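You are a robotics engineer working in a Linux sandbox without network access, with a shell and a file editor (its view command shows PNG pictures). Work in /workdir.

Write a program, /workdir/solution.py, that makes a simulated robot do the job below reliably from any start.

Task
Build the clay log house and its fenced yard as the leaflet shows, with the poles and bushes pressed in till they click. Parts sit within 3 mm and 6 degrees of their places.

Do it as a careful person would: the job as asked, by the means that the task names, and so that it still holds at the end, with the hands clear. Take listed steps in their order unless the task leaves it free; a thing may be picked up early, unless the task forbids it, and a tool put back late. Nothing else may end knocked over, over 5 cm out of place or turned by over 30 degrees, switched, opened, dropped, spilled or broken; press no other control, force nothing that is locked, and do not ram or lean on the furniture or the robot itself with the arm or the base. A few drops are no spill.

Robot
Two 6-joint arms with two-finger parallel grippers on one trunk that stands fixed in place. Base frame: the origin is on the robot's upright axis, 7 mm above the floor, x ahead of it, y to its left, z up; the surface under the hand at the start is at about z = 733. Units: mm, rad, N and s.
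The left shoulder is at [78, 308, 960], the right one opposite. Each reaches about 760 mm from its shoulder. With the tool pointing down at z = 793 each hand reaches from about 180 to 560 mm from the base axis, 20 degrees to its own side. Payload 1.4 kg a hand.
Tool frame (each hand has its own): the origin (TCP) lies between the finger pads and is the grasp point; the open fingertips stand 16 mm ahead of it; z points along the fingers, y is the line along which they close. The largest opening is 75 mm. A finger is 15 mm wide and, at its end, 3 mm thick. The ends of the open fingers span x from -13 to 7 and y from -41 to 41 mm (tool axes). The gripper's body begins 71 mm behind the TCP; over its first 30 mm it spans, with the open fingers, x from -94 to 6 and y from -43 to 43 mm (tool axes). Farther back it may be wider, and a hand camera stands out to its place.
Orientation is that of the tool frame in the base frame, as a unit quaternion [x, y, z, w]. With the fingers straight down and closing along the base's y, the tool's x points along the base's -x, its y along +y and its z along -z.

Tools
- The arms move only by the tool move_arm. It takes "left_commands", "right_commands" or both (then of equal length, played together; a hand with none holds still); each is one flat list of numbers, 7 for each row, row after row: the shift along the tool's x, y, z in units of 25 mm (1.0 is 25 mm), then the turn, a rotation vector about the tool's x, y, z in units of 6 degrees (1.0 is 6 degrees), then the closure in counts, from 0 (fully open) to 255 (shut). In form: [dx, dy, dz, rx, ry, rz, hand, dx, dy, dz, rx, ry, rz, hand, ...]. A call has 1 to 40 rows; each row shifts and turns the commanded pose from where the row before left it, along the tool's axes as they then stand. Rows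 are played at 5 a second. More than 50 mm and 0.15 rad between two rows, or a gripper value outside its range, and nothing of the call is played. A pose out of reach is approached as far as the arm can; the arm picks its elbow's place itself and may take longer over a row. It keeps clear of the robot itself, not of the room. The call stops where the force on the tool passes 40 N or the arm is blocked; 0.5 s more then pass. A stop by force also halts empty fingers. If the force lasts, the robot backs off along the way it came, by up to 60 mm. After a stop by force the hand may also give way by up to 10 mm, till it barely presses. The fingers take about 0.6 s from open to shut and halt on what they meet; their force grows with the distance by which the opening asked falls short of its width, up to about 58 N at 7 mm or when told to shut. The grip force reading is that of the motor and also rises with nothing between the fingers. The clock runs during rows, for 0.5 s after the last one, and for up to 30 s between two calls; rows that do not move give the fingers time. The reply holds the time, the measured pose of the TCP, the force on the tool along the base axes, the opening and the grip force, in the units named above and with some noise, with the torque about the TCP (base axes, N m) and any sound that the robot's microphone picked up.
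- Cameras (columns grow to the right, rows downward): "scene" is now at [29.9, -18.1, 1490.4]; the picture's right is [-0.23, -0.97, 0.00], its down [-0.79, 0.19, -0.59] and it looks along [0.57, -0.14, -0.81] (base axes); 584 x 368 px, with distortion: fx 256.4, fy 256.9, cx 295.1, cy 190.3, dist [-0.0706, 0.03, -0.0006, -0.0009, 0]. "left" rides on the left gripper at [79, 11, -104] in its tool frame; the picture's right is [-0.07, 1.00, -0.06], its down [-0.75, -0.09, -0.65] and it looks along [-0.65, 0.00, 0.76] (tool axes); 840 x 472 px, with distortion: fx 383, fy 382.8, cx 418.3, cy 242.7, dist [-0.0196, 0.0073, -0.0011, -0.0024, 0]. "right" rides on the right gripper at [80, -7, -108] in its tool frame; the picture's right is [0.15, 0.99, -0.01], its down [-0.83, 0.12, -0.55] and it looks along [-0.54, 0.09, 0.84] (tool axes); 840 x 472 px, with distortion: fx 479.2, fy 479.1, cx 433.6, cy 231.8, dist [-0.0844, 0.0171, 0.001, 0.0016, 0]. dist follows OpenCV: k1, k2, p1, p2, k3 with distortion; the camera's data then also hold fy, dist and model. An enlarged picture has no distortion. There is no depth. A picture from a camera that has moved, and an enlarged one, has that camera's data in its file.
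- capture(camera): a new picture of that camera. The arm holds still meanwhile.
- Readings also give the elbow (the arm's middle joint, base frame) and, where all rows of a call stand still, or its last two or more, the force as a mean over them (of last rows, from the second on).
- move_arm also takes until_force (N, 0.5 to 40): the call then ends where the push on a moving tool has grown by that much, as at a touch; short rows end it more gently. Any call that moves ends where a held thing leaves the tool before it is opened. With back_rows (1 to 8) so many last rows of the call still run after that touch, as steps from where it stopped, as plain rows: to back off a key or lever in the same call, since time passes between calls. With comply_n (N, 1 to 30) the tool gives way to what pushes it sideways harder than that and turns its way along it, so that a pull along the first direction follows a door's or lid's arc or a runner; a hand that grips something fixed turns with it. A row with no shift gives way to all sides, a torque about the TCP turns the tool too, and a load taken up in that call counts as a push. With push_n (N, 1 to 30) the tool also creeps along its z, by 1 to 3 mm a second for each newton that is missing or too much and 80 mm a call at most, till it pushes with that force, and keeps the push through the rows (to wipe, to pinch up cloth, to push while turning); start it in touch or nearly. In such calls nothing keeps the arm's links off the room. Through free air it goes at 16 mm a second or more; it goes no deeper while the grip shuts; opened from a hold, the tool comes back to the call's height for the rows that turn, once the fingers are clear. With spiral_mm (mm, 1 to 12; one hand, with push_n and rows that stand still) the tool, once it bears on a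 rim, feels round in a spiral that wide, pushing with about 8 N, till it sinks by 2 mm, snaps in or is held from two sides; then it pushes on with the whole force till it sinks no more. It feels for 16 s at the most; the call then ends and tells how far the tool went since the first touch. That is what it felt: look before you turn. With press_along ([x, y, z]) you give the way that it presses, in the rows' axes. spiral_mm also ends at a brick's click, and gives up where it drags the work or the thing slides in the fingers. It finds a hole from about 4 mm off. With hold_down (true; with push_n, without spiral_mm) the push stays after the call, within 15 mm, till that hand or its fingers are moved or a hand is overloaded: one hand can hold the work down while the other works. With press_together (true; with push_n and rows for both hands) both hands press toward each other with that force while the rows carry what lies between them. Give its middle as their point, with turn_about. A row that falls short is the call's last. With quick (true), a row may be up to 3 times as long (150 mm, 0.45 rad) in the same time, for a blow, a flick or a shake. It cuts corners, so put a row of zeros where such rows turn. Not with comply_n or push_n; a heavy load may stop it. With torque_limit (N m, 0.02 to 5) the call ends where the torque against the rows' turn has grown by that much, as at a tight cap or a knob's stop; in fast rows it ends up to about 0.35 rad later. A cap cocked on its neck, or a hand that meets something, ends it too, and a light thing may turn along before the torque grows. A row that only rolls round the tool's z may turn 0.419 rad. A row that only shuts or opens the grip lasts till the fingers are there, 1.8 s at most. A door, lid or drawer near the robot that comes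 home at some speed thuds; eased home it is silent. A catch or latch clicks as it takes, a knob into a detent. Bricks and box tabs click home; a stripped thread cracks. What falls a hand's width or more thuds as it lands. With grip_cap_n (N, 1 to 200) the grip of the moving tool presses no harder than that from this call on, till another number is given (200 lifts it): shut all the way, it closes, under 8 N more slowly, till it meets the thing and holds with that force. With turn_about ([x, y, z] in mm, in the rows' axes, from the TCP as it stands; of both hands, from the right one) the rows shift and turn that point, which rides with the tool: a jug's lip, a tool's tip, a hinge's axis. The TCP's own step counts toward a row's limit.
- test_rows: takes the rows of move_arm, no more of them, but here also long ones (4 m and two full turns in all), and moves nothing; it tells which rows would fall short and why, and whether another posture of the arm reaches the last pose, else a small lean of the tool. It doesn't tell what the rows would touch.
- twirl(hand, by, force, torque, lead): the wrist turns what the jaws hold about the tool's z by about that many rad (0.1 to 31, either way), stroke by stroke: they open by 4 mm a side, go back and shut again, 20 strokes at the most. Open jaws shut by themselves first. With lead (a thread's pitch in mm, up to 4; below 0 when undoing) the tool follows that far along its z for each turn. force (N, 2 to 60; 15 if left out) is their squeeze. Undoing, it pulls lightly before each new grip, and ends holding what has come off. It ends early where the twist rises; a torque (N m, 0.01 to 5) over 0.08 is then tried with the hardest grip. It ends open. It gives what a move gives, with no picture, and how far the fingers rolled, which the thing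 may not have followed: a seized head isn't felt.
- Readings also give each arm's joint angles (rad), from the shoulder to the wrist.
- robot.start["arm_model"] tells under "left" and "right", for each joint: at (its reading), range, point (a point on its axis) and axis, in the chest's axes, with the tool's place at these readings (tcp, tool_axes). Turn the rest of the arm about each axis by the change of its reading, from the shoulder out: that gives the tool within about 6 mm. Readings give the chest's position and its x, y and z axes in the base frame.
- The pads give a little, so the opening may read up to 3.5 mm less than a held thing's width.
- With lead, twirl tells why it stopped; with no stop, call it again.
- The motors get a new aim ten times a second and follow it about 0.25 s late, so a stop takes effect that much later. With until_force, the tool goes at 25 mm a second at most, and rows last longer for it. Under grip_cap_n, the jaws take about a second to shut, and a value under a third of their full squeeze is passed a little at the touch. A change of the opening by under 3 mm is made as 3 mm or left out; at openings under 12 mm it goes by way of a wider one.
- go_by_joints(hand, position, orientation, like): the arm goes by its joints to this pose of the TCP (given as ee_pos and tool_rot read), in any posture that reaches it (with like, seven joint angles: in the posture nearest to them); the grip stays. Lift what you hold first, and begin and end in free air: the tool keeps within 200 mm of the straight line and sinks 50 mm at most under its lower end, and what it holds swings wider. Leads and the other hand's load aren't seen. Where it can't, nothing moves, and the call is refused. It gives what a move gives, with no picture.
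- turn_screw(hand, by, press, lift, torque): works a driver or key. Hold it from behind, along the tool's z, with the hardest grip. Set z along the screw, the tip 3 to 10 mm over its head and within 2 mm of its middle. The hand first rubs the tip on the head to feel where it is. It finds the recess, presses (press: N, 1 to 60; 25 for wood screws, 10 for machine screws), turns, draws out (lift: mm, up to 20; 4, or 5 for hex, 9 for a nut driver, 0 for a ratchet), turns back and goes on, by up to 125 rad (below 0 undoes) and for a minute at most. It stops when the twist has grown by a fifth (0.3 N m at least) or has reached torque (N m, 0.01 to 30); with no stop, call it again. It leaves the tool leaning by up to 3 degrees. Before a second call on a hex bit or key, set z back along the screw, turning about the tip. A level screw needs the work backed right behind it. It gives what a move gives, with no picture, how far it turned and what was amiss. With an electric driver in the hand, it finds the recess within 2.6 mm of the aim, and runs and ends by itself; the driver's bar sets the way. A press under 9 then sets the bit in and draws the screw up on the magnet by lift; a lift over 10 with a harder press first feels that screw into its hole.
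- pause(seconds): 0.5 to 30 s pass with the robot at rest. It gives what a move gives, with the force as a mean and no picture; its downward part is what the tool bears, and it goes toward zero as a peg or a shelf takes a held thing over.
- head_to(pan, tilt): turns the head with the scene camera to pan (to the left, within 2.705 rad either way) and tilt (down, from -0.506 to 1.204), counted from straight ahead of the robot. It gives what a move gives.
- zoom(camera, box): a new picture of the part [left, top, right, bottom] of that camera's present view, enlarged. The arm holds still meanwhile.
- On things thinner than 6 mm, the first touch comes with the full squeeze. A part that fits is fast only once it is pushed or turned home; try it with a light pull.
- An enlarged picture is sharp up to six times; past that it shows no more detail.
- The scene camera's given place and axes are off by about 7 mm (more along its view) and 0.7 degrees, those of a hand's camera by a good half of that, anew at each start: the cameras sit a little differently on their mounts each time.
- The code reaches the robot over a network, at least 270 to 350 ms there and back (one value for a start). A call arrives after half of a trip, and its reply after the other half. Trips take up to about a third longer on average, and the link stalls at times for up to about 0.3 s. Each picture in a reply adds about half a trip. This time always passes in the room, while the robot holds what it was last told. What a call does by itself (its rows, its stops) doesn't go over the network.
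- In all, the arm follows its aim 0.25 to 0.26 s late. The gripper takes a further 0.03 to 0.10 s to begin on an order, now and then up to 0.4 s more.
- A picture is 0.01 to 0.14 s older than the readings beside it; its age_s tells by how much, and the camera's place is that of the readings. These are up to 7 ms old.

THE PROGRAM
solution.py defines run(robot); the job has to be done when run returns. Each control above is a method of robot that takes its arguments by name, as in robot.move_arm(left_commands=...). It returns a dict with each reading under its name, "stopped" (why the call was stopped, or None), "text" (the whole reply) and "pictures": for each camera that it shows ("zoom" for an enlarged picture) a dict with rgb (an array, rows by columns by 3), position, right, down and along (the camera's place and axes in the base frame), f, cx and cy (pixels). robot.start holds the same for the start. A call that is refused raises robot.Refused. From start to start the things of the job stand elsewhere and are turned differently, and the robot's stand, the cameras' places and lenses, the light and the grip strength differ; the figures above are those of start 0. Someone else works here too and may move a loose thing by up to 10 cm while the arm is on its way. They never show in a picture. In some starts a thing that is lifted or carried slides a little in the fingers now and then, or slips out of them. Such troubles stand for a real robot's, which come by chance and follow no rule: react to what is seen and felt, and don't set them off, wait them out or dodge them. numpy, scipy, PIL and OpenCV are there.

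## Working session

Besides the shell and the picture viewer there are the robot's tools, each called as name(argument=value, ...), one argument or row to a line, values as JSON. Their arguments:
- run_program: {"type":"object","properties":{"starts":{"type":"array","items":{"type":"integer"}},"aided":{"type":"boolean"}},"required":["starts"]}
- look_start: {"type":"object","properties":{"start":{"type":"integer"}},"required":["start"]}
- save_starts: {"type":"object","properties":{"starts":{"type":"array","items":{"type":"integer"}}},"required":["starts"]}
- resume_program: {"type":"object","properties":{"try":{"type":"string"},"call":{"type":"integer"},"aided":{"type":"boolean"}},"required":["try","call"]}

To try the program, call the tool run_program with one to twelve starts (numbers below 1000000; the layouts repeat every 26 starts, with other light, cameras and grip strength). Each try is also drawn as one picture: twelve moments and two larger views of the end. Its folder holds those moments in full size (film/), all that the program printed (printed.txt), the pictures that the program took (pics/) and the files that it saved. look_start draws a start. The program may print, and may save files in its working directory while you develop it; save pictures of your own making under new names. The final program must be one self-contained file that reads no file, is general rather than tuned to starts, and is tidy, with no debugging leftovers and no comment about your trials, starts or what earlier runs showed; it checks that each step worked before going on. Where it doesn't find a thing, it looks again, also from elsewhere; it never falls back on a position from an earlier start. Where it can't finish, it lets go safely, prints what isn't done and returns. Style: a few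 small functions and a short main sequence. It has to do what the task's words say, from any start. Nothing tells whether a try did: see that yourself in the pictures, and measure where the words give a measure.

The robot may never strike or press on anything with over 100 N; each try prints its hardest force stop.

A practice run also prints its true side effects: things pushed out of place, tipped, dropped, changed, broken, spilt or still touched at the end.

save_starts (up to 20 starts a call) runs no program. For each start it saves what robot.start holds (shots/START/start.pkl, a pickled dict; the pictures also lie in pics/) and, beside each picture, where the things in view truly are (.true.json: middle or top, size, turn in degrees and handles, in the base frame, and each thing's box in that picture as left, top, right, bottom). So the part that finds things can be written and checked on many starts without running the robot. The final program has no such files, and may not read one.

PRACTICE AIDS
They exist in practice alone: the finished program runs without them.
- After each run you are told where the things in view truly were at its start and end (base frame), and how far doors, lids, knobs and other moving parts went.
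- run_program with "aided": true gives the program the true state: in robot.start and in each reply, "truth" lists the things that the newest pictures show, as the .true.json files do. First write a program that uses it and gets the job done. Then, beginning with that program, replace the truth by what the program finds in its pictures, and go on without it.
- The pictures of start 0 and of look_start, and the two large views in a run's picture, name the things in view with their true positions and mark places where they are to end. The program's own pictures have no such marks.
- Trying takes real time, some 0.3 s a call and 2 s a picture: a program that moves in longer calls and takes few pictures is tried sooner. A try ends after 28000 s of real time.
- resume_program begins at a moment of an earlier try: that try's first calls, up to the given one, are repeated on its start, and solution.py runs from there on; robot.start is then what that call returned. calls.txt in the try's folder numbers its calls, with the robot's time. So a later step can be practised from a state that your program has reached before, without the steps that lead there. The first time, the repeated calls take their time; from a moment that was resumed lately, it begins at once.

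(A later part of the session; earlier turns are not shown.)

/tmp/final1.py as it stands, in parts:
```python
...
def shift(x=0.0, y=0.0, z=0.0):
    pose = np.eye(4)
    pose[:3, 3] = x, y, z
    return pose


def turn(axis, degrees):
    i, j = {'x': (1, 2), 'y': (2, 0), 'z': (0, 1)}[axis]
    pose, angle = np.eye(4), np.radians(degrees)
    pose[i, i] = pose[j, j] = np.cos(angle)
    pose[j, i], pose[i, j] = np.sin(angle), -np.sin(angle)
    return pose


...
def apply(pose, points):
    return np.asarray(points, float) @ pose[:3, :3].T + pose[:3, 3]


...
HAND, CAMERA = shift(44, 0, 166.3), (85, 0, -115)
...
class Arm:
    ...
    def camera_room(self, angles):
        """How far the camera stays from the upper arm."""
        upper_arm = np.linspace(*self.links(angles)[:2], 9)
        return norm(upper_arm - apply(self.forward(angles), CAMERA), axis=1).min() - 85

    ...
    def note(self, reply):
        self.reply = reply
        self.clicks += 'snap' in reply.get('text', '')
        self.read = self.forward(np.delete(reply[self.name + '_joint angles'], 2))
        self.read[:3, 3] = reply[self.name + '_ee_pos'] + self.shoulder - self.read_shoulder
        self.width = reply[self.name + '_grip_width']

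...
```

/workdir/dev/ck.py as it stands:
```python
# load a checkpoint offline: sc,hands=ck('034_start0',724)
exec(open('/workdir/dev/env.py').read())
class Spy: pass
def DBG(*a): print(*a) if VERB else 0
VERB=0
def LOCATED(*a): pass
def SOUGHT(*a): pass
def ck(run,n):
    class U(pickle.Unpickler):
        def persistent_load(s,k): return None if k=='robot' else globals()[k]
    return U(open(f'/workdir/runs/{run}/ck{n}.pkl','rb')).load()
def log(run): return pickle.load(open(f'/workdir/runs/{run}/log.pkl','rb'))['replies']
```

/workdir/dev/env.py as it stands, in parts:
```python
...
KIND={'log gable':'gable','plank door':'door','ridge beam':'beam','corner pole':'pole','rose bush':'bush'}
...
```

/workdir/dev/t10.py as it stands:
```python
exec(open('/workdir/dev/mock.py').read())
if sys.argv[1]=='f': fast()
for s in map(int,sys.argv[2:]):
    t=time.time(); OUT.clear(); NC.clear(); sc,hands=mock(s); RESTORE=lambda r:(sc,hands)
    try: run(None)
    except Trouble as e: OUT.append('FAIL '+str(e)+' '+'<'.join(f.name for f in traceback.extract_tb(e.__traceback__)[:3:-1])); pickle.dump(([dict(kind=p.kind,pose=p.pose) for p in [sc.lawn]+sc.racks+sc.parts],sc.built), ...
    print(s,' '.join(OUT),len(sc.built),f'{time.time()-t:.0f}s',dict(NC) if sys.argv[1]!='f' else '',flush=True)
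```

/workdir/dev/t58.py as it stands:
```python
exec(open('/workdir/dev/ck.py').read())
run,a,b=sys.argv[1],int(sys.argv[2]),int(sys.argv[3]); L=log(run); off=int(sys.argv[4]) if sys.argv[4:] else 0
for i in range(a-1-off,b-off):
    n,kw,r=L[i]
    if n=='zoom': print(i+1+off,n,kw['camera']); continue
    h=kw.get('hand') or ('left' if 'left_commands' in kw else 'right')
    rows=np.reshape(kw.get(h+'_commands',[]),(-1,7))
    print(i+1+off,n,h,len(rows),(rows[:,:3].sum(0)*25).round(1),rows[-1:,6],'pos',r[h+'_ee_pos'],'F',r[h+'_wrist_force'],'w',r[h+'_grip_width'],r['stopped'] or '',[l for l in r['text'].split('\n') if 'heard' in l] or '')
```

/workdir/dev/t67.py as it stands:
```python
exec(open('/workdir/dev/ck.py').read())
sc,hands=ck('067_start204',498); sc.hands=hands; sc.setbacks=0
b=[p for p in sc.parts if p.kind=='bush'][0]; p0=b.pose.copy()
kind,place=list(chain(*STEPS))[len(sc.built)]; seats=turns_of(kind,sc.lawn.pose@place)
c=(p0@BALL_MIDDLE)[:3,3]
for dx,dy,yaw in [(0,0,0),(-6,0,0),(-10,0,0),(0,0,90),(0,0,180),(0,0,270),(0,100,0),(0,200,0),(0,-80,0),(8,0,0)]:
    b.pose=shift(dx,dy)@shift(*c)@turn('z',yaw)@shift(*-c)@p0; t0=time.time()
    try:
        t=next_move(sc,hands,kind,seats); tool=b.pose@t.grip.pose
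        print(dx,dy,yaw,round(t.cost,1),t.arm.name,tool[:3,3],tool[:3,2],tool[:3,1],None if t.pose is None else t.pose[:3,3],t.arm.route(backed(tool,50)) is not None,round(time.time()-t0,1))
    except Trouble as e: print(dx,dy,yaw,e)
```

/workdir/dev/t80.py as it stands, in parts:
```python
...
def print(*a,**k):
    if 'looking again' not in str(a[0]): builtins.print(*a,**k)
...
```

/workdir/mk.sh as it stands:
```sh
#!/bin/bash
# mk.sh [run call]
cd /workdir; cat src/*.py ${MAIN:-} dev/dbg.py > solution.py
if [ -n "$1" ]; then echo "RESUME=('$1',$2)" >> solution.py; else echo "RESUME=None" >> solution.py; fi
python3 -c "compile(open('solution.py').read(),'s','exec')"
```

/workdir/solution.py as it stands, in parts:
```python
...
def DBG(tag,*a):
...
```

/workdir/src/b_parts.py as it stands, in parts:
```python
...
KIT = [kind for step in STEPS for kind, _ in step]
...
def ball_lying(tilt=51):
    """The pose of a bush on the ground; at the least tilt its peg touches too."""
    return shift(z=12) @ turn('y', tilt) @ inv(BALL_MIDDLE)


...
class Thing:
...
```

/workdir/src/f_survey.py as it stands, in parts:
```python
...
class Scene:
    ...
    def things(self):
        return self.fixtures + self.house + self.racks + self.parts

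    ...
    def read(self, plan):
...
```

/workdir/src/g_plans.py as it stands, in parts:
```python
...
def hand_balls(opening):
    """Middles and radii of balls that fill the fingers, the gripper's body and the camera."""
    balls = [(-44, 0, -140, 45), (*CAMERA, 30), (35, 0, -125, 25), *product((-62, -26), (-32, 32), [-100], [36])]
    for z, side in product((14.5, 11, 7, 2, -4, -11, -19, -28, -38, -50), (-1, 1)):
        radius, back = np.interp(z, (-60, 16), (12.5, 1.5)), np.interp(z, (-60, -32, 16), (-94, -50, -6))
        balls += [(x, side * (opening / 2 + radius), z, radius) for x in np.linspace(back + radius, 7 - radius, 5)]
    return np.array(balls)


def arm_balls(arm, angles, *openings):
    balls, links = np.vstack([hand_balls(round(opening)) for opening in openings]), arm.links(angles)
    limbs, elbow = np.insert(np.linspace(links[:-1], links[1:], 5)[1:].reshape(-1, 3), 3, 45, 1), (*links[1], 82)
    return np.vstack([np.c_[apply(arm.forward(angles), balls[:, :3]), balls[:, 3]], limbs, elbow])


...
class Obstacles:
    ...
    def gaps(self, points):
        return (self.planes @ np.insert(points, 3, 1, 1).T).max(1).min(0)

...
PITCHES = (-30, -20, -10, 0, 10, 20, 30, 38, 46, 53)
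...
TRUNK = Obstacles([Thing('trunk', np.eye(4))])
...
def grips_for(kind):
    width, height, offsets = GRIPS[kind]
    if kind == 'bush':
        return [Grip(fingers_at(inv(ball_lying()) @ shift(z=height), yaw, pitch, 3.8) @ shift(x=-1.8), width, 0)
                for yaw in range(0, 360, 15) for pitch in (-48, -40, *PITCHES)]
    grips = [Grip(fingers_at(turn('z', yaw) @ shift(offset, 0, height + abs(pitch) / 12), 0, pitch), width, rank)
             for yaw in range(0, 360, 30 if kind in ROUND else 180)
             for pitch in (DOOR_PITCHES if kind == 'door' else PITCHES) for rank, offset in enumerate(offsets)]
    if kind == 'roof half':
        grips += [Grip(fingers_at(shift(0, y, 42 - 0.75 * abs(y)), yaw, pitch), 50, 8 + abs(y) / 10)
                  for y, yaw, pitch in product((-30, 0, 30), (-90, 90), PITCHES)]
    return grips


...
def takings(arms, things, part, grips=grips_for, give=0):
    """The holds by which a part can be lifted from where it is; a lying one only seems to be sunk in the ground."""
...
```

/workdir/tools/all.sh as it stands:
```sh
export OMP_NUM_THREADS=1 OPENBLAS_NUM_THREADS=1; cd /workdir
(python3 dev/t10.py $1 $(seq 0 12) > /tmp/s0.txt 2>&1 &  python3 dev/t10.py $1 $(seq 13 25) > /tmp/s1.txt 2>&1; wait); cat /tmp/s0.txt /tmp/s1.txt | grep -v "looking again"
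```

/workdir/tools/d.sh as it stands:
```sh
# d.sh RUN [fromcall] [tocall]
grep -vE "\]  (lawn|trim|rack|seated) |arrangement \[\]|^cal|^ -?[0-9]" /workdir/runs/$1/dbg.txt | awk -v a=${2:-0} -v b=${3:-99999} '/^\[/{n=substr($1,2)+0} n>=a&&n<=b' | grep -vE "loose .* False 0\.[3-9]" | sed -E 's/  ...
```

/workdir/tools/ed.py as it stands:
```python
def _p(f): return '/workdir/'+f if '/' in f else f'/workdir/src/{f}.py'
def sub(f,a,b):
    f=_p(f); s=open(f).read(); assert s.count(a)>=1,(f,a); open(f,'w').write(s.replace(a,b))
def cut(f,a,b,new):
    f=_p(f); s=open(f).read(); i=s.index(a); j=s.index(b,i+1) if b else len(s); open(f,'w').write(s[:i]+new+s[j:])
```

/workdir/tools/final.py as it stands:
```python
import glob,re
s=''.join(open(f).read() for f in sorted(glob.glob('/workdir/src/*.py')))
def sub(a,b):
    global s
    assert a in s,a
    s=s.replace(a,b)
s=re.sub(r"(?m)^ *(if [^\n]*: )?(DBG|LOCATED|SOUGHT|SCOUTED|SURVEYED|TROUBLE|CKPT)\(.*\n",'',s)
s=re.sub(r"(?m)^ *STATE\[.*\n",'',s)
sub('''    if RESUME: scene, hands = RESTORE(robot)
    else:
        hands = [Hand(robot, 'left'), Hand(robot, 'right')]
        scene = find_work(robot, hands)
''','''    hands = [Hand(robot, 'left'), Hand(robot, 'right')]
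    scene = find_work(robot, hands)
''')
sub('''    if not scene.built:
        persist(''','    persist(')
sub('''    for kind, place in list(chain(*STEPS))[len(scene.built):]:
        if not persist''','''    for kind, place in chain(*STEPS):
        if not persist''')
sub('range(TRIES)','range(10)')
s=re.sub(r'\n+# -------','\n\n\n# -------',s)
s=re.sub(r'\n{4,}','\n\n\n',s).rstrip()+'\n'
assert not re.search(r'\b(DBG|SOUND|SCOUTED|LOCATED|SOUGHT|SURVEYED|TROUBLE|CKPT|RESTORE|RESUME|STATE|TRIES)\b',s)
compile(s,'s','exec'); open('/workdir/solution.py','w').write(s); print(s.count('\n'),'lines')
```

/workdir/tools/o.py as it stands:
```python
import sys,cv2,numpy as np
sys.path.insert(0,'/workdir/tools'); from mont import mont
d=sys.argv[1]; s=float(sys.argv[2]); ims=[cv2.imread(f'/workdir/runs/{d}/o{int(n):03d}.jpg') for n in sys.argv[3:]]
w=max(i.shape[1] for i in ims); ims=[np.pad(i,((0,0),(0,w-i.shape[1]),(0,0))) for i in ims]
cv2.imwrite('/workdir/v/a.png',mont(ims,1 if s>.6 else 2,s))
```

```bash
cd /workdir && W=150 bash tools/d.sh 065_start178 | grep "bush\|TROUBLE" | head -40; for d in runs/0[4-6]*; do s=${d##*start}; if [ $((s%26)) = 22 ] && [ -f $d/dbg.txt ]; then echo $d; grep "loose bush" $d/dbg.txt | head -3; fi; done
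```

```text
[64] loose bush False 0.04 [444.6 -525.6 760.3]
[64] loose bush True 0.03 [392 -124.7 765 ]
[64] surveyed; missing ['bush'] wall [382 -13.5]
[118] loose bush False 0.04 [444.3 -525.4 760.5]
[118] loose bush True 0.05 [219.3 -297.8 763.4]
[118] surveyed; missing ['bush'] wall [382 -13.5]
[200] TROUBLE Trouble('stopped (right hand): the held thing left the tool; the commanded pose is now the measured one') heed < jump < travel < insert 
[226] loose bush False 0.18 [330.4 -453.7 760.4]
[489] TROUBLE Trouble('the short fence does not go in') insert < _dropping < place_part | 
[506] loose bush False 0.17 [327.6 -453.1 759.6]
[506] loose bush True 0.17 [326.2 -451.6 762.6]
[654] ===== bush
[660] located #47 bush 0.6 [7.8 -2.4 9.8 -9.7 -99.5 -0 ] 0.47 0.51 
[672] fetched bush right 5.98
[685] located #48 bush 0.6 [0.5 -5.4 -1.3 22.1 -4.6 -0 ] 0.49 0.48 
[693] located #49 bush 0 [0 0 0 0 -0 0.] 0.00 0.00 
[693] located #50 upturned bush 0.19 [3.5 -1.1 11.5 3.1 -1.1 -0.1] 0.18 0.20 0.12 0.15 
[693] TROUBLE Lost('the bush is not where it was') examine < fetch < place_part | 
[698] sought #51 bush 0 [314.6 -446.3 764.1 0 51 0 ] 
[700] sought #52 bush 0 [314.6 -446.3 764.1 0 51 0 ] 
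[715] loose bush False 0.12 [296.2 -374.3 760.3]
[715] loose bush True 0.07 [249 -243.7 763 ]
[715] surveyed; missing ['bush'] wall [382 -13.5]
[726] loose bush True 0.03 [503 23.5 762.6]
[731] loose bush True 0.46 [144.9 -487.6 762.7]
[736] sought #53 bush 0.6 [133.7 -485.8 749.9 19.8 47.2 -9.4] 
[741] located #54 bush 0.6 [5.2 6.5 6.7 57.7 -61.2 -0 ] 0.38 0.50 
[745] located #55 bush 0.6 [-0.6 -1 1.1 -0.2 -0.2 -0 ] 0.44 0.51 
[750] fetched bush right 2.56
[754] located #56 bush 0.6 [1.6 0.7 -0.6 0.8 -0.4 0 ] 0.45 
[770] SEAT bush 
[770] ===== bush
[778] located #57 bush 0.6 [1.1 2.2 -2.5 0.7 0.3 -0 ] 0.48 0.37 
[785] fetched bush right 2.55
[802] located #58 bush 0.6 [-0.9 -1.2 0.1 1.7 -0.1 -0 ] 0.47 0.46 
[809] fetched bush right 3.12
[813] located #59 bush 0.6 [0.9 -0.1 -1.3 -2.2 1.2 -0 ] 0.31 
[823] SEAT bush 
[1158] TROUBLE Trouble('the roof half has not stayed in its place') release < _release < place_part | 
[1215] TROUBLE Trouble('the roof half has not stayed in its place') release < _release < place_part | 
runs/051_start22
[64 67s]  loose bush False 0.45 [ 216.4 -306.6  764.2]
[64 67s]  loose bush False 0.04 [ 440.5 -528.5  762.7]
[64 67s]  loose bush True 0.06 [ 389.2 -127.4  765.7]
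runs/055_start22
runs/056_start22
[524 771s]  loose bush False 0.04 [ 442.3 -525.2  763. ]
[524 771s]  loose bush True 0.07 [261.7   6.2 766.3]
[536 796s]  loose bush True 0.12 [476.2 220.3 764.5]
runs/057_start48
[64 78s]  loose bush False 0.5 [ 219.4 -305.6  763. ]
[64 78s]  loose bush False 0.05 [ 447.8 -526.9  761.6]
[64 78s]  loose bush True 0.06 [ 391.3 -125.   764.2]
runs/059_start48
[490 744s]  loose bush False 0.04 [ 429.9 -202.7  761.4]
[490 744s]  loose bush True 0.07 [262.3 -28.4 764.6]
[501 773s]  loose bush True 0.06 [305.7 -32.  764.3]
runs/065_start178
[64 75s]  loose bush False 0.48 [ 219.  -305.1  761.2]
[64 75s]  loose bush False 0.04 [ 444.6 -525.6  760.3]
[64 75s]  loose bush True 0.03 [ 392.  -124.7  765. ]
runs/067_start204
[64 64s]  loose bush False 0.45 [ 268.3 -114.7  764.5]
[64 64s]  loose bush False 0.29 [ 193.9 -296.1  764. ]
[119 159s]  loose bush False 0.45 [ 267.9 -114.4  765.5]
```

```bash
cd /workdir && timeout 570 bash tools/all.sh f | awk '{printf "%s:%s/%s ", $1,$(NF-1),$NF}'
```

```text
0:20/15s 1:20/22s 2:20/18s 3:20/20s 4:20/18s 5:20/28s 6:20/40s 7:20/24s 8:20/17s 9:20/27s 10:20/24s 11:20/19s 12:20/12s 13:20/14s 14:20/15s 15:20/20s 16:20/47s 17:20/15s 18:20/14s 19:20/13s 20:20/28s 21:20/17s 22:20/33s 23:20/15s 24:20/19s 25:20/18s 
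```

```bash
cd /workdir && cat > dev/t70.py <<'EOF'
exec(open('/workdir/dev/ck.py').read())
near=[]; N=0
for d in glob.glob('/workdir/shots/*'):
    s=os.path.basename(d)
    if not s.isdigit(): continue
    N+=1
    for t in things(int(s)):
        if t['centre'][0]<245 and KIND.get(t['name'],t['name']) in KIT: near.append((round(t['centre'][0]),round(t['centre'][1]),t['name'][-4:],int(s)))
print(N,sorted(near))
sc,hands=ck('067_start204',498); sc.hands=hands; sc.setbacks=0
for x in (178,184,190,200,215):
    row=''
    for y in range(0,-481,-30):
        b=Thing('bush',shift(x,y,sc.height)@turn('z',y*7)@ball_lying())
        row+='g' if takings(hands,sc.fixtures,b) else 'a' if takings(hands,sc.fixtures,b,any_grips) else '6' if takings(hands,sc.fixtures,b,any_grips,6) else '.'
    print('bush',x,row)
for yaw in (0,45,90,135):
  for gap in (10,25):
    x=165+gap+5+45*abs(np.cos(np.radians(yaw))); row=''
    for y in range(0,-481,-30):
        b=Thing('beam',shift(x,y,sc.height)@turn('z',yaw))
        row+='g' if takings(hands,sc.fixtures,b) else 'a' if takings(hands,sc.fixtures,b,any_grips) else '6' if takings(hands,sc.fixtures,b,any_grips,6) else '.'
    print('beam',yaw,round(x),row)
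EOF
timeout 400 python3 dev/t70.py
```

```text
46 [(212, -451, 'beam', 0), (212, -451, 'beam', 26), (212, -451, 'beam', 52), (212, -451, 'beam', 78), (215, -134, 'beam', 9), (215, -134, 'beam', 35)]
bush 178 666666666666666gg
bush 184 666666666666666gg
bush 190 ggggggggggggggggg
bush 200 ggggggggggggggggg
bush 215 ggggggggggggggggg
beam 0 225 ggggggggggggggggg
beam 0 240 ggggggggggggggggg
beam 45 212 ggggggggggggggggg
beam 45 227 ggggggggggggggggg
beam 90 180 ...............ag
beam 90 195 ..............6gg
beam 135 212 ggggggggggggggggg
beam 135 227 ggggggggggggggggg
```

```bash
cd /workdir && cat /tmp/one.py; MAIN=/tmp/one.py ./mk.sh 067_start204 491
```

```text
_pp=place_part
def place_part(scene,hands,kind,place):
    if STATE.get('done',0)>=1: raise SystemError('enough')
    _pp(scene,hands,kind,place); STATE['done']=STATE.get('done',0)+1
```

resume_program(
  try="067_start204",
  call=491,
)

```text
start 204: the program crashed; ended at 918 s after 118 calls; force stops 0; side effects: none; picture: runs/069_start204/film.png
truly, at the start (base frame, mm): log house lawn middle [528.0, 47.0, 787.0], turned -103.0 degrees; lower side wall middle [491.0, 417.0, 771.0], turned 74.0 degrees; lower side wall middle [452.0, 286.0, 771.0], turned 74.0 degrees; doorway wall middle [741.0, 365.0, 766.0], turned -96.0 degrees; plain end wall middle [508.0, 270.0, 771.0], turned 74.0 degrees; window wall middle [602.0, 384.0, 767.0], turned 73.0 degrees; window wall middle [564.0, 253.0, 767.0], turned 74.0 degrees; log gable middle [658.0, 367.0, 785.0], turned 74.0 degrees; log gable middle [614.0, 222.0, 785.0], turned 74.0 degrees; plank door middle [439.0, -384.0, 770.0], turned 77.0 degrees; ridge beam middle [395.0, -341.0, 765.0], turned 74.0 degrees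; roof half middle [538.0, -207.0, 791.0], turned 78.0 degrees; roof half middle [546.0, -357.0, 786.0], turned -5.0 degrees; long fence middle [492.0, -199.0, 774.0], turned 74.0 degrees; long fence middle [463.0, -300.0, 774.0], turned 74.0 degrees; short fence middle [445.0, -167.0, 774.0], turned 74.0 degrees
truly, at the end (base frame, mm): log house lawn middle [357.0, -10.0, 787.0], turned -95.0 degrees; lower side wall middle [391.0, -56.0, 784.0], turned -6.0 degrees; lower side wall middle [398.0, 29.0, 784.0], turned -5.0 degrees; doorway wall middle [362.0, -10.0, 784.0], turned 85.0 degrees; plain end wall middle [427.0, -16.0, 784.0], turned -95.0 degrees; window wall middle [518.0, 384.0, 767.0], turned 72.0 degrees; window wall middle [477.0, 254.0, 767.0], turned 73.0 degrees; log gable middle [573.0, 366.0, 785.0], turned 72.0 degrees; log gable middle [528.0, 222.0, 785.0], turned 73.0 degrees; plank door middle [362.0, -11.0, 775.0], turned -95.0 degrees; ridge beam middle [380.0, -334.0, 766.0], turned 71.0 degrees; roof half middle [270.0, -488.0, 780.0], turned 90.0 degrees; roof half middle [551.0, -358.0, 786.0], turned -4.0 degrees; long fence middle [337.0, -90.0, 779.0], turned -6.0 degrees; long fence middle [353.0, 72.0, 779.0], turned -6.0 degrees; short fence middle [268.0, -45.0, 779.0], turned 85.0 degrees
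the fingers miss the bush; looking again
the fingers miss the bush; looking again
stopped in row 1 (right hand): the held thing left the tool; the commanded pose is now the measured one; looking again
real s 216 cpu 62
Traceback (most recent call last):
  File "solution.py", line 2664, in run
    try: _run(SPY)
         ~~~~^^^^^
  File "solution.py", line 2629, in run
    if not persist(scene, hands, place_part, kind, place):
           ~~~~~~~^^^^^^^^^^^^^^^^^^^^^^^^^^^^^^^^^^^^^^^
  File "solution.py", line 2575, in persist
    action(scene, hands, *details)
    ~~~~~~^^^^^^^^^^^^^^^^^^^^^^^^
  File "solution.py", line 2638, in place_part
    if STATE.get('done',0)>=1: raise SystemError('enough')
                               ^^^^^^^^^^^^^^^^^^^^^^^^^^^
SystemError: enough
```

```bash
cd /workdir && W=170 bash tools/d.sh 069_start204 | head -50; python3 dev/t58.py 069_start204 1 100 | grep -v "zoom\|go_by" | cut -c1-140 | head -50
```

```text
ckpt 491
ckpt 491
[491] ===== bush
[496] located #1 bush 0.6 [-3.7 3.3 -3 22.7 -2.9 0 ] 0.49 0.52 
[503] gripped [-6.3 -0.8 11.5 -0.6 3 -0.3] 18.5
[503] TROUBLE Lost('the fingers miss the bush') grasp < take < fetch < place_part < place_part | 
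ckpt 503
[512] sought #2 bush 0.6 [180.3 -297.3 755.2 9 50.8 -25.4] 
[527] surveyed; missing [] wall [586 -14.4]
[531] located #3 bush 0.6 [-0.8 0.3 -1.1 0 1.6 -0 ] 0.53 0.51 
[538] gripped [-4.3 -1 13.3 -0.5 2.5 0.1] 16.9
[538] TROUBLE Lost('the fingers miss the bush') grasp < take < fetch < place_part < place_part | 
ckpt 538
[539] TROUBLE Trouble('stopped in row 1 (right hand): the held thing left the tool; the commanded pose is now the measured one') heed < play < set_jaws < let_go < withdra
ckpt 539
[549] sought #4 bush 0.6 [175.5 -299.5 755.9 19.3 49 -26.4] 
[564] surveyed; missing [] wall [586 -14.4]
[568] located #5 bush 0.6 [-0.5 0.2 -1.6 0.2 0.5 -0 ] 0.46 0.46 
[571] gripped [-0.7 -0.2 0.7 -0 0.5 0.2] 22.3
[572] fetched bush right 4.37
[587] located #6 bush 0.6 [0.8 -1.2 -1.3 0.3 1.1 -0 ] 0.42 0.43 
[593] gripped [-2.1 -1 -0.3 -0.2 0.6 -0 ] 20.9
[594] fetched bush right 6.91
[598] located #7 bush 0.6 [1.2 -0.9 -0.6 -1.9 -0.3 -0 ] 0.35 
[603] landed [-1.2 1 -7.5 -0 0.2 0.2] [-2.1, -3.3, 7.0]
[604] pushed 10 [-0.8 1.3 -1.9 0 0.4 -0.1] [-0.2, -0.8, 7.8] []
[605] pushed 18 [-3.3 0.8 -3.9 -0 0.7 0 ] [0.5, 3.5, 10.3] ['heard: snap']
[609] SEAT bush 
ckpt 609
[609] ===== pole
6 move_arm right 4 [-8.5  0.8 23.7] [126.] pos [198.5, -301.0, 799.8] F [-2.0, -0.4, 2.2] w 38.0  
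7 move_arm right 3 [-22.    0.4  18.9] [126.] pos [196.1, -300.0, 780.6] F [-0.2, 0.2, 4.6] w 37.8  
8 move_arm right 1 [-2.7 -0.3  3.6] [126.] pos [195.0, -300.5, 778.9] F [-3.3, 0.4, 9.9] w 38.0  
9 move_arm right 1 [ 0.4 -0.2  1.2] [126.] pos [195.2, -299.8, 779.6] F [-2.6, -0.4, 10.8] w 38.0  
10 move_arm right 1 [ 5.1 -1.2  2.9] [126.] pos [194.9, -301.0, 779.7] F [-0.2, 1.5, 9.2] w 38.0  
11 move_arm right 2 [ 10.   -0.3 -12.7] [126.] pos [195.1, -300.4, 780.5] F [1.3, -1.5, 1.2] w 38.0  
12 move_arm right 1 [-0.  0.  0.] [255.] pos [193.8, -300.8, 782.2] F [-0.1, 0.4, -0.4] w 18.5  
13 move_arm right 1 [ 2.5  0.2 -1.1] [255.] pos [192.7, -301.0, 782.9] F [1.9, 0.2, -2.1] w 18.5  
14 move_arm right 1 [0. 0. 0.] [144.] pos [192.7, -300.8, 782.8] F [-0.7, -0.2, 0.9] w 32.6  
15 move_arm right 6 [ 35.6  -1.6 -39.2] [144.] pos [190.6, -300.6, 830.6] F [-0.7, -0.7, -2.4] w 32.6  
16 move_arm right 1 [-0.  0. -0.] [0.] pos [191.7, -300.6, 831.5] F [0.2, -1.4, -0.4] w 75.1  
41 move_arm right 4 [-16.7   2.1  19.3] [126.] pos [197.0, -300.0, 800.0] F [-2.0, 0.1, 0.8] w 38.0  
42 move_arm right 3 [-18.7  -0.9  21. ] [126.] pos [195.3, -301.5, 781.0] F [-3.7, 1.9, 7.7] w 38.0  
43 move_arm right 1 [1.7 1.4 4.8] [126.] pos [195.2, -301.0, 780.9] F [-0.5, 1.8, 8.7] w 38.0  
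44 move_arm right 1 [2.9 0.3 3.3] [126.] pos [194.3, -300.6, 781.1] F [1.9, 1.0, 9.9] w 38.0  
45 move_arm right 1 [ 1.8 -1.1  2.2] [126.] pos [194.0, -301.5, 780.8] F [2.3, 3.1, 11.7] w 37.6  
46 move_arm right 2 [  6.8  -1.  -16.8] [126.] pos [195.0, -301.1, 781.7] F [0.7, 2.3, 0.7] w 38.0  
47 move_arm right 1 [0. 0. 0.] [255.] pos [194.0, -301.4, 783.8] F [1.2, -1.2, 2.1] w 16.9  
48 move_arm right 1 [ 2.1  0.  -2.2] [255.] pos [187.4, -301.9, 791.8] F [0.7, 0.9, -0.4] w 0.0 stopped in row 1 (right hand): the held thin
49 move_arm right 1 [-0. -0.  0.] [255.] pos [187.0, -301.9, 792.1] F [-0.2, 0.7, 0.0] w 0.0  
50 move_arm right 1 [-0.  0.  0.] [255.] pos [187.0, -301.9, 792.1] F [0.3, -0.3, 0.8] w 0.0  
51 move_arm right 6 [ 36.6  -1.  -37.9] [255.] pos [187.7, -302.3, 841.1] F [1.0, 1.0, -2.5] w 0.0  
52 move_arm right 1 [-1.2 -0.3  3.5] [255.] pos [187.4, -302.2, 841.1] F [0.7, 0.6, -0.3] w 0.0  
53 move_arm right 1 [ 0. -0.  0.] [0.] pos [187.4, -302.0, 841.1] F [-0.1, 0.1, -0.3] w 74.9  
78 move_arm right 4 [-14.    2.4  21. ] [126.] pos [190.3, -305.7, 799.4] F [1.6, 1.4, 0.9] w 37.8  
79 move_arm right 3 [-21.4  -1.   19.3] [126.] pos [191.3, -306.3, 770.9] F [-1.4, 0.6, 2.4] w 37.8  
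80 move_arm right 1 [ 0. -0.  0.] [255.] pos [191.3, -306.3, 771.1] F [-0.4, 0.6, 0.6] w 22.3  
81 move_arm right 7 [ 42.9  -1.1 -50.3] [255.] pos [191.9, -306.2, 829.8] F [1.7, 1.3, -3.5] w 22.3  
85 move_arm right 5 [-26.3   0.8  32.1] [255.] pos [256.5, -291.2, 782.5] F [-0.4, 0.4, -0.4] w 22.3  
86 move_arm right 3 [-18.1  -0.7   9.9] [255.] pos [257.9, -288.8, 773.1] F [-1.6, 1.1, 8.6] w 22.3  
87 move_arm right 1 [10.3  1.3 -6.7] [255.] pos [258.0, -289.7, 773.8] F [0.2, 0.2, 0.0] w 22.3  
88 move_arm right 1 [-0. -0.  0.] [132.] pos [257.9, -289.6, 773.7] F [1.4, 0.5, -0.2] w 36.4  
89 move_arm right 6 [ 34.1  -3.5 -40.8] [132.] pos [257.1, -290.6, 823.2] F [-1.0, -0.5, -2.6] w 36.4  
90 move_arm right 1 [ 0. -0. -0.] [0.] pos [257.6, -290.1, 823.8] F [-0.1, -0.2, -1.2] w 75.1  
97 move_arm right 4 [-2.7  0.9 26.2] [126.] pos [257.9, -296.8, 800.4] F [-1.1, -1.4, 1.8] w 38.0  
98 move_arm right 3 [-6.1  1.2 27.8] [126.] pos [257.9, -296.9, 773.1] F [-0.2, 0.0, 0.9] w 38.0  
99 move_arm right 1 [0. 0. 0.] [126.] pos [257.7, -297.0, 773.2] F [0.3, 0.5, 1.2] w 38.0  
100 move_arm right 1 [-0.  0.  0.] [126.] pos [257.7, -297.0, 773.2] F [0.3, -0.8, 1.9] w 38.0  
```

```bash
cd /workdir && cat > dev/t71.py <<'EOF'
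exec(open('/workdir/dev/ck.py').read())
L=log('069_start204'); sc,hands=ck('069_start204',503); h=hands[1]
for i in (7,9,10,43,45,79,80):
    r=L[i-1][2]; h.note(r); T=h.pose; B=arm_balls(h,h.angles,38); g=TRUNK.gaps(B[:,:3])-B[:,3]
    print(i,T[:3,3],'z',T[:3,2],'y',T[:3,1],'cam',apply(T,CAMERA),'gap',g.min().round(1),B[g.argmin()],'camroom',round(h.camera_room(h.angles),1),'q',h.angles,r['right_wrist_force'],r['right_torque'])
EOF
python3 dev/t71.py; python3 tools/o.py 069_start204 0.45 1 2 5
```

```text
7 [ 194.44 -298.58  779.92] z [-0.67 -0.   -0.74] y [-0.01  1.    0.  ] cam [ 208.8  -298.88  922.2 ] gap 13.9 [ 180.67 -277.92  772.79    1.72] camroom 34.1 q [0.01 0.78 2.09 1.01 1.57 0.  ] [-0.2, 0.2, 4.6] [-0.18, -0.35, 0.0]
9 [ 193.52 -298.37  778.91] z [-0.68 -0.01 -0.73] y [-0.01  1.    0.  ] cam [ 210.16 -298.38  920.95] gap 12.8 [ 179.56 -277.77  771.97    1.72] camroom 34.8 q [0.01 0.8  2.08 1.02 1.57 0.  ] [-2.6, -0.4, 10.8] [-0.31, -1.12, 0.09]
10 [ 193.22 -299.57  779.01] z [-0.68 -0.   -0.73] y [-0.01  1.    0.  ] cam [ 209.86 -299.63  921.04] gap 12.6 [ 179.34 -278.92  772.06    1.72] camroom 34.6 q [ 0.01  0.8   2.08  1.02  1.57 -0.  ] [-0.2, 1.5, 9.2] [-0.32, -1.07, 0.1]
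43 [ 193.29 -299.61  780.08] z [-0.68 -0.07 -0.73] y [-0.11  0.99  0.01] cam [ 210.65 -299.75  922.03] gap 10.6 [ 177.29 -280.44  773.47    1.72] camroom 34.6 q [ 0.06  0.8   2.08  1.02  1.6  -0.05] [-0.5, 1.8, 8.7] [-0.14, -0.93, 0.18]
45 [ 192.09 -300.1   779.99] z [-0.69 -0.07 -0.72] y [-0.11  0.99  0.01] cam [ 209.97 -299.74  921.87] gap 9.4 [ 176.09 -280.93  773.36    1.72] camroom 34.1 q [ 0.06  0.8   2.08  1.02  1.6  -0.05] [2.3, 3.1, 11.7] [-0.23, -1.33, 0.53]
79 [ 189.86 -304.8   770.31] z [-0.66  0.08 -0.74] y [0.1  0.99 0.01] cam [ 203.3  -308.06  912.64] gap 7.5 [ 174.2  -323.91  762.79    1.72] camroom 36.3 q [-0.07  0.8   2.11  0.96  1.54  0.01] [-1.4, 0.6, 2.4] [-0.03, -0.05, -0.01]
80 [ 189.86 -304.8   770.51] z [-0.66  0.08 -0.74] y [0.1  0.99 0.01] cam [ 203.3  -308.04  912.84] gap 7.5 [ 174.23 -323.95  762.99    1.72] camroom 36.2 q [-0.07  0.8   2.11  0.96  1.54  0.01] [-0.4, 0.6, 0.6] [0.0, -0.03, 0.11]
```

View /workdir/runs/069_start204/film.png

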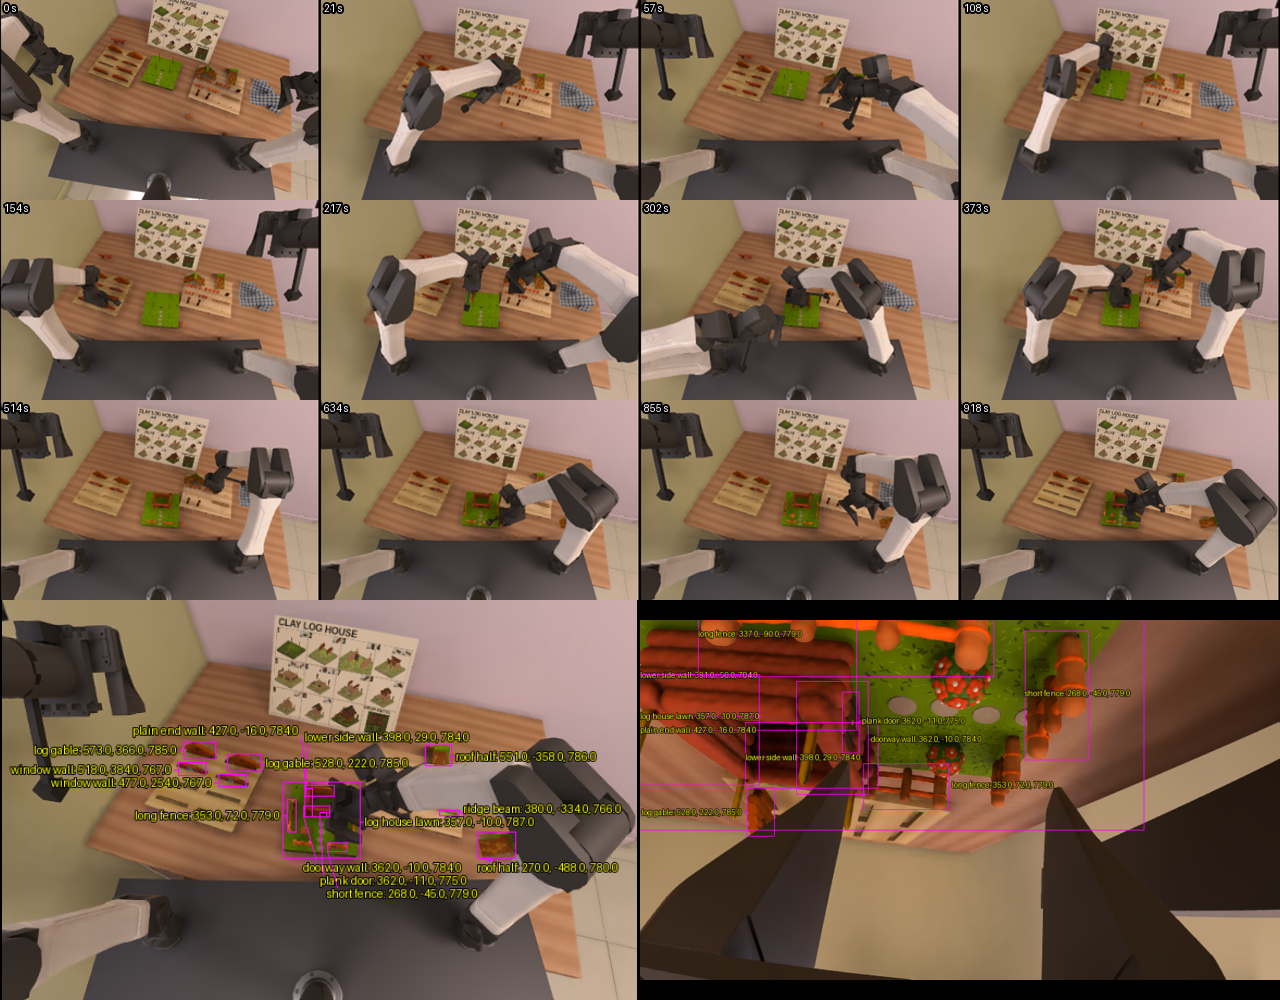

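```bash
cd /workdir && python3 - <<'EOF'
exec(open('tools/ed.py').read())
sub('g_plans','(-48, -40, *PITCHES)','(-41, -38, *PITCHES)')
sub('g_plans','''    return np.array(balls)
''','''    return np.array(balls + [(-88, side * (opening / 2 + 12), -62, 6) for side in (-1, 1)])
''')
EOF
python3 dev/t67.py; timeout 500 bash tools/all.sh f | awk '{printf "%s:%s/%s ", $1,$(NF-1),$NF}'
```

```text
0 0 0 17.8 right [ 197.79 -301.51  769.8 ] [-0.61  0.15 -0.78] [0.24 0.97 0.  ] [ 255.   -156.61  753.48] True 4.0
-6 0 0 9.4 right [ 192.47 -299.18  769.33] [-0.66 -0.01 -0.75] [-0.02  1.    0.01] None True 1.2
-10 0 0 11.1 right [ 188.47 -299.18  769.33] [-0.66 -0.01 -0.75] [-0.02  1.    0.01] None True 1.2
0 0 90 5.1 right [ 198.   -299.05  769.86] [-0.62 -0.02 -0.78] [-0.02  1.   -0.01] None True 1.3
0 0 180 19.9 right [ 198.03 -301.51  769.54] [-0.63  0.15 -0.76] [ 0.24  0.97 -0.  ] [ 285.   -261.61  753.48] True 6.9
0 0 270 19.2 right [ 197.96 -296.8   769.51] [-0.63 -0.18 -0.76] [-0.28  0.96  0.01] [ 250.8  -277.73  753.48] True 3.3
0 100 0 15.3 right [ 198.04 -199.19  769.81] [-0.62 -0.01 -0.78] [-0.02  1.    0.01] [ 250.8  -352.27  753.48] True 5.1
0 200 0 no bush can be brought to its place
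0 -80 0 5.3 right [ 198.04 -379.19  769.81] [-0.62 -0.01 -0.78] [-0.02  1.    0.01] None True 1.6
8 0 0 15.4 right [ 204.74 -294.76  769.86] [-0.53 -0.32 -0.78] [-0.52  0.85  0.01] [ 247.73 -334.2   753.48] True 2.9
0:20/15s 1:20/19s 2:20/18s 3:20/20s 4:20/19s 5:20/28s 6:20/39s 7:20/23s 8:20/17s 9:20/27s 10:20/25s 11:20/19s 12:20/12s 13:20/14s 14:20/15s 15:20/18s 16:20/46s 17:20/16s 18:20/13s 19:20/13s 20:20/28s 21:20/16s 22:20/15s 23:20/15s 24:20/19s 25:20/18s 
```

```bash
cd /workdir && python3 tools/final.py && grep -c "DBG\|open(" solution.py; awk 'length>120' solution.py | wc -l; diff /tmp/final1.py solution.py; cp solution.py /tmp/final2.py; md5sum solution.py
```

```text
2603 lines
0
0
255c255
<         self.kind, self.pose = kind, pose
---
>         self.kind, self.pose, self.first_pose = kind, pose, pose
1050c1050
<     """Marks what is as white as the leaflet, or blue, with the print between."""
---
>     """Marks what is as white as the leaflet at the table's far side, or blue, with the print between."""
1054a1055
>     pale[290:] &= plan.rgb[290:, :, 0] < 249  # overexposed wood only looks white
1091c1092,1093
<     areas = [plan.mask([piece]) for piece in racks[0].pieces + racks[1].pieces[:1]]
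---
>     boards = [np.vstack([rack.pieces[0], rack.pieces[0] - (0, 0, RACK_TOP)]) for rack in racks]
>     areas = [plan.mask([piece]) for piece in racks[0].pieces + racks[1].pieces[:1] + boards]
1296c1298
<     return np.array(balls)
---
>     return np.array(balls + [(-88, side * (opening / 2 + 12), -62, 6) for side in (-1, 1)])
1378a1381
> TRUNK = Obstacles([Thing('trunk', np.eye(4))])
1417c1420
<                 for yaw in range(0, 360, 15) for pitch in PITCHES]
---
>                 for yaw in range(0, 360, 15) for pitch in (-41, -38, *PITCHES)]
1472,1473c1475,1477
<     slack = arm.slack(tool) if from_above(tool, leaning) else -1
<     cramped = 0
---
>     if not from_above(tool, leaning):
>         return np.inf
>     slack, cramped = min(arm.slack(tool), 2 * TRUNK.gaps(apply(poses[1], FINGERTIPS)).min() - 12), 0
1716a1721
> STEEP_VIEWS = [*product((220, 280), (88, 100))]  # for things close to the trunk
1829c1834
<             self.travel(*self.viewpoints(thing, earlier, stands))
---
>             self.travel(*self.viewpoints(thing, earlier, stands) or self.viewpoints(thing, earlier, STEEP_VIEWS))
2513c2518
<     scene.phantoms = [] if scene.missing else scene.phantoms[-2:]
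---
>     scene.phantoms = [] if scene.missing else scene.phantoms[-4:]
2515c2520
<         scene.phantoms.append(kept.pop())
---
>         scene.phantoms += [kept.pop(), Thing(scene.latest.kind, scene.latest.first_pose)]
72d0e587ec4ced2a10eef7474323b4df  solution.py
```

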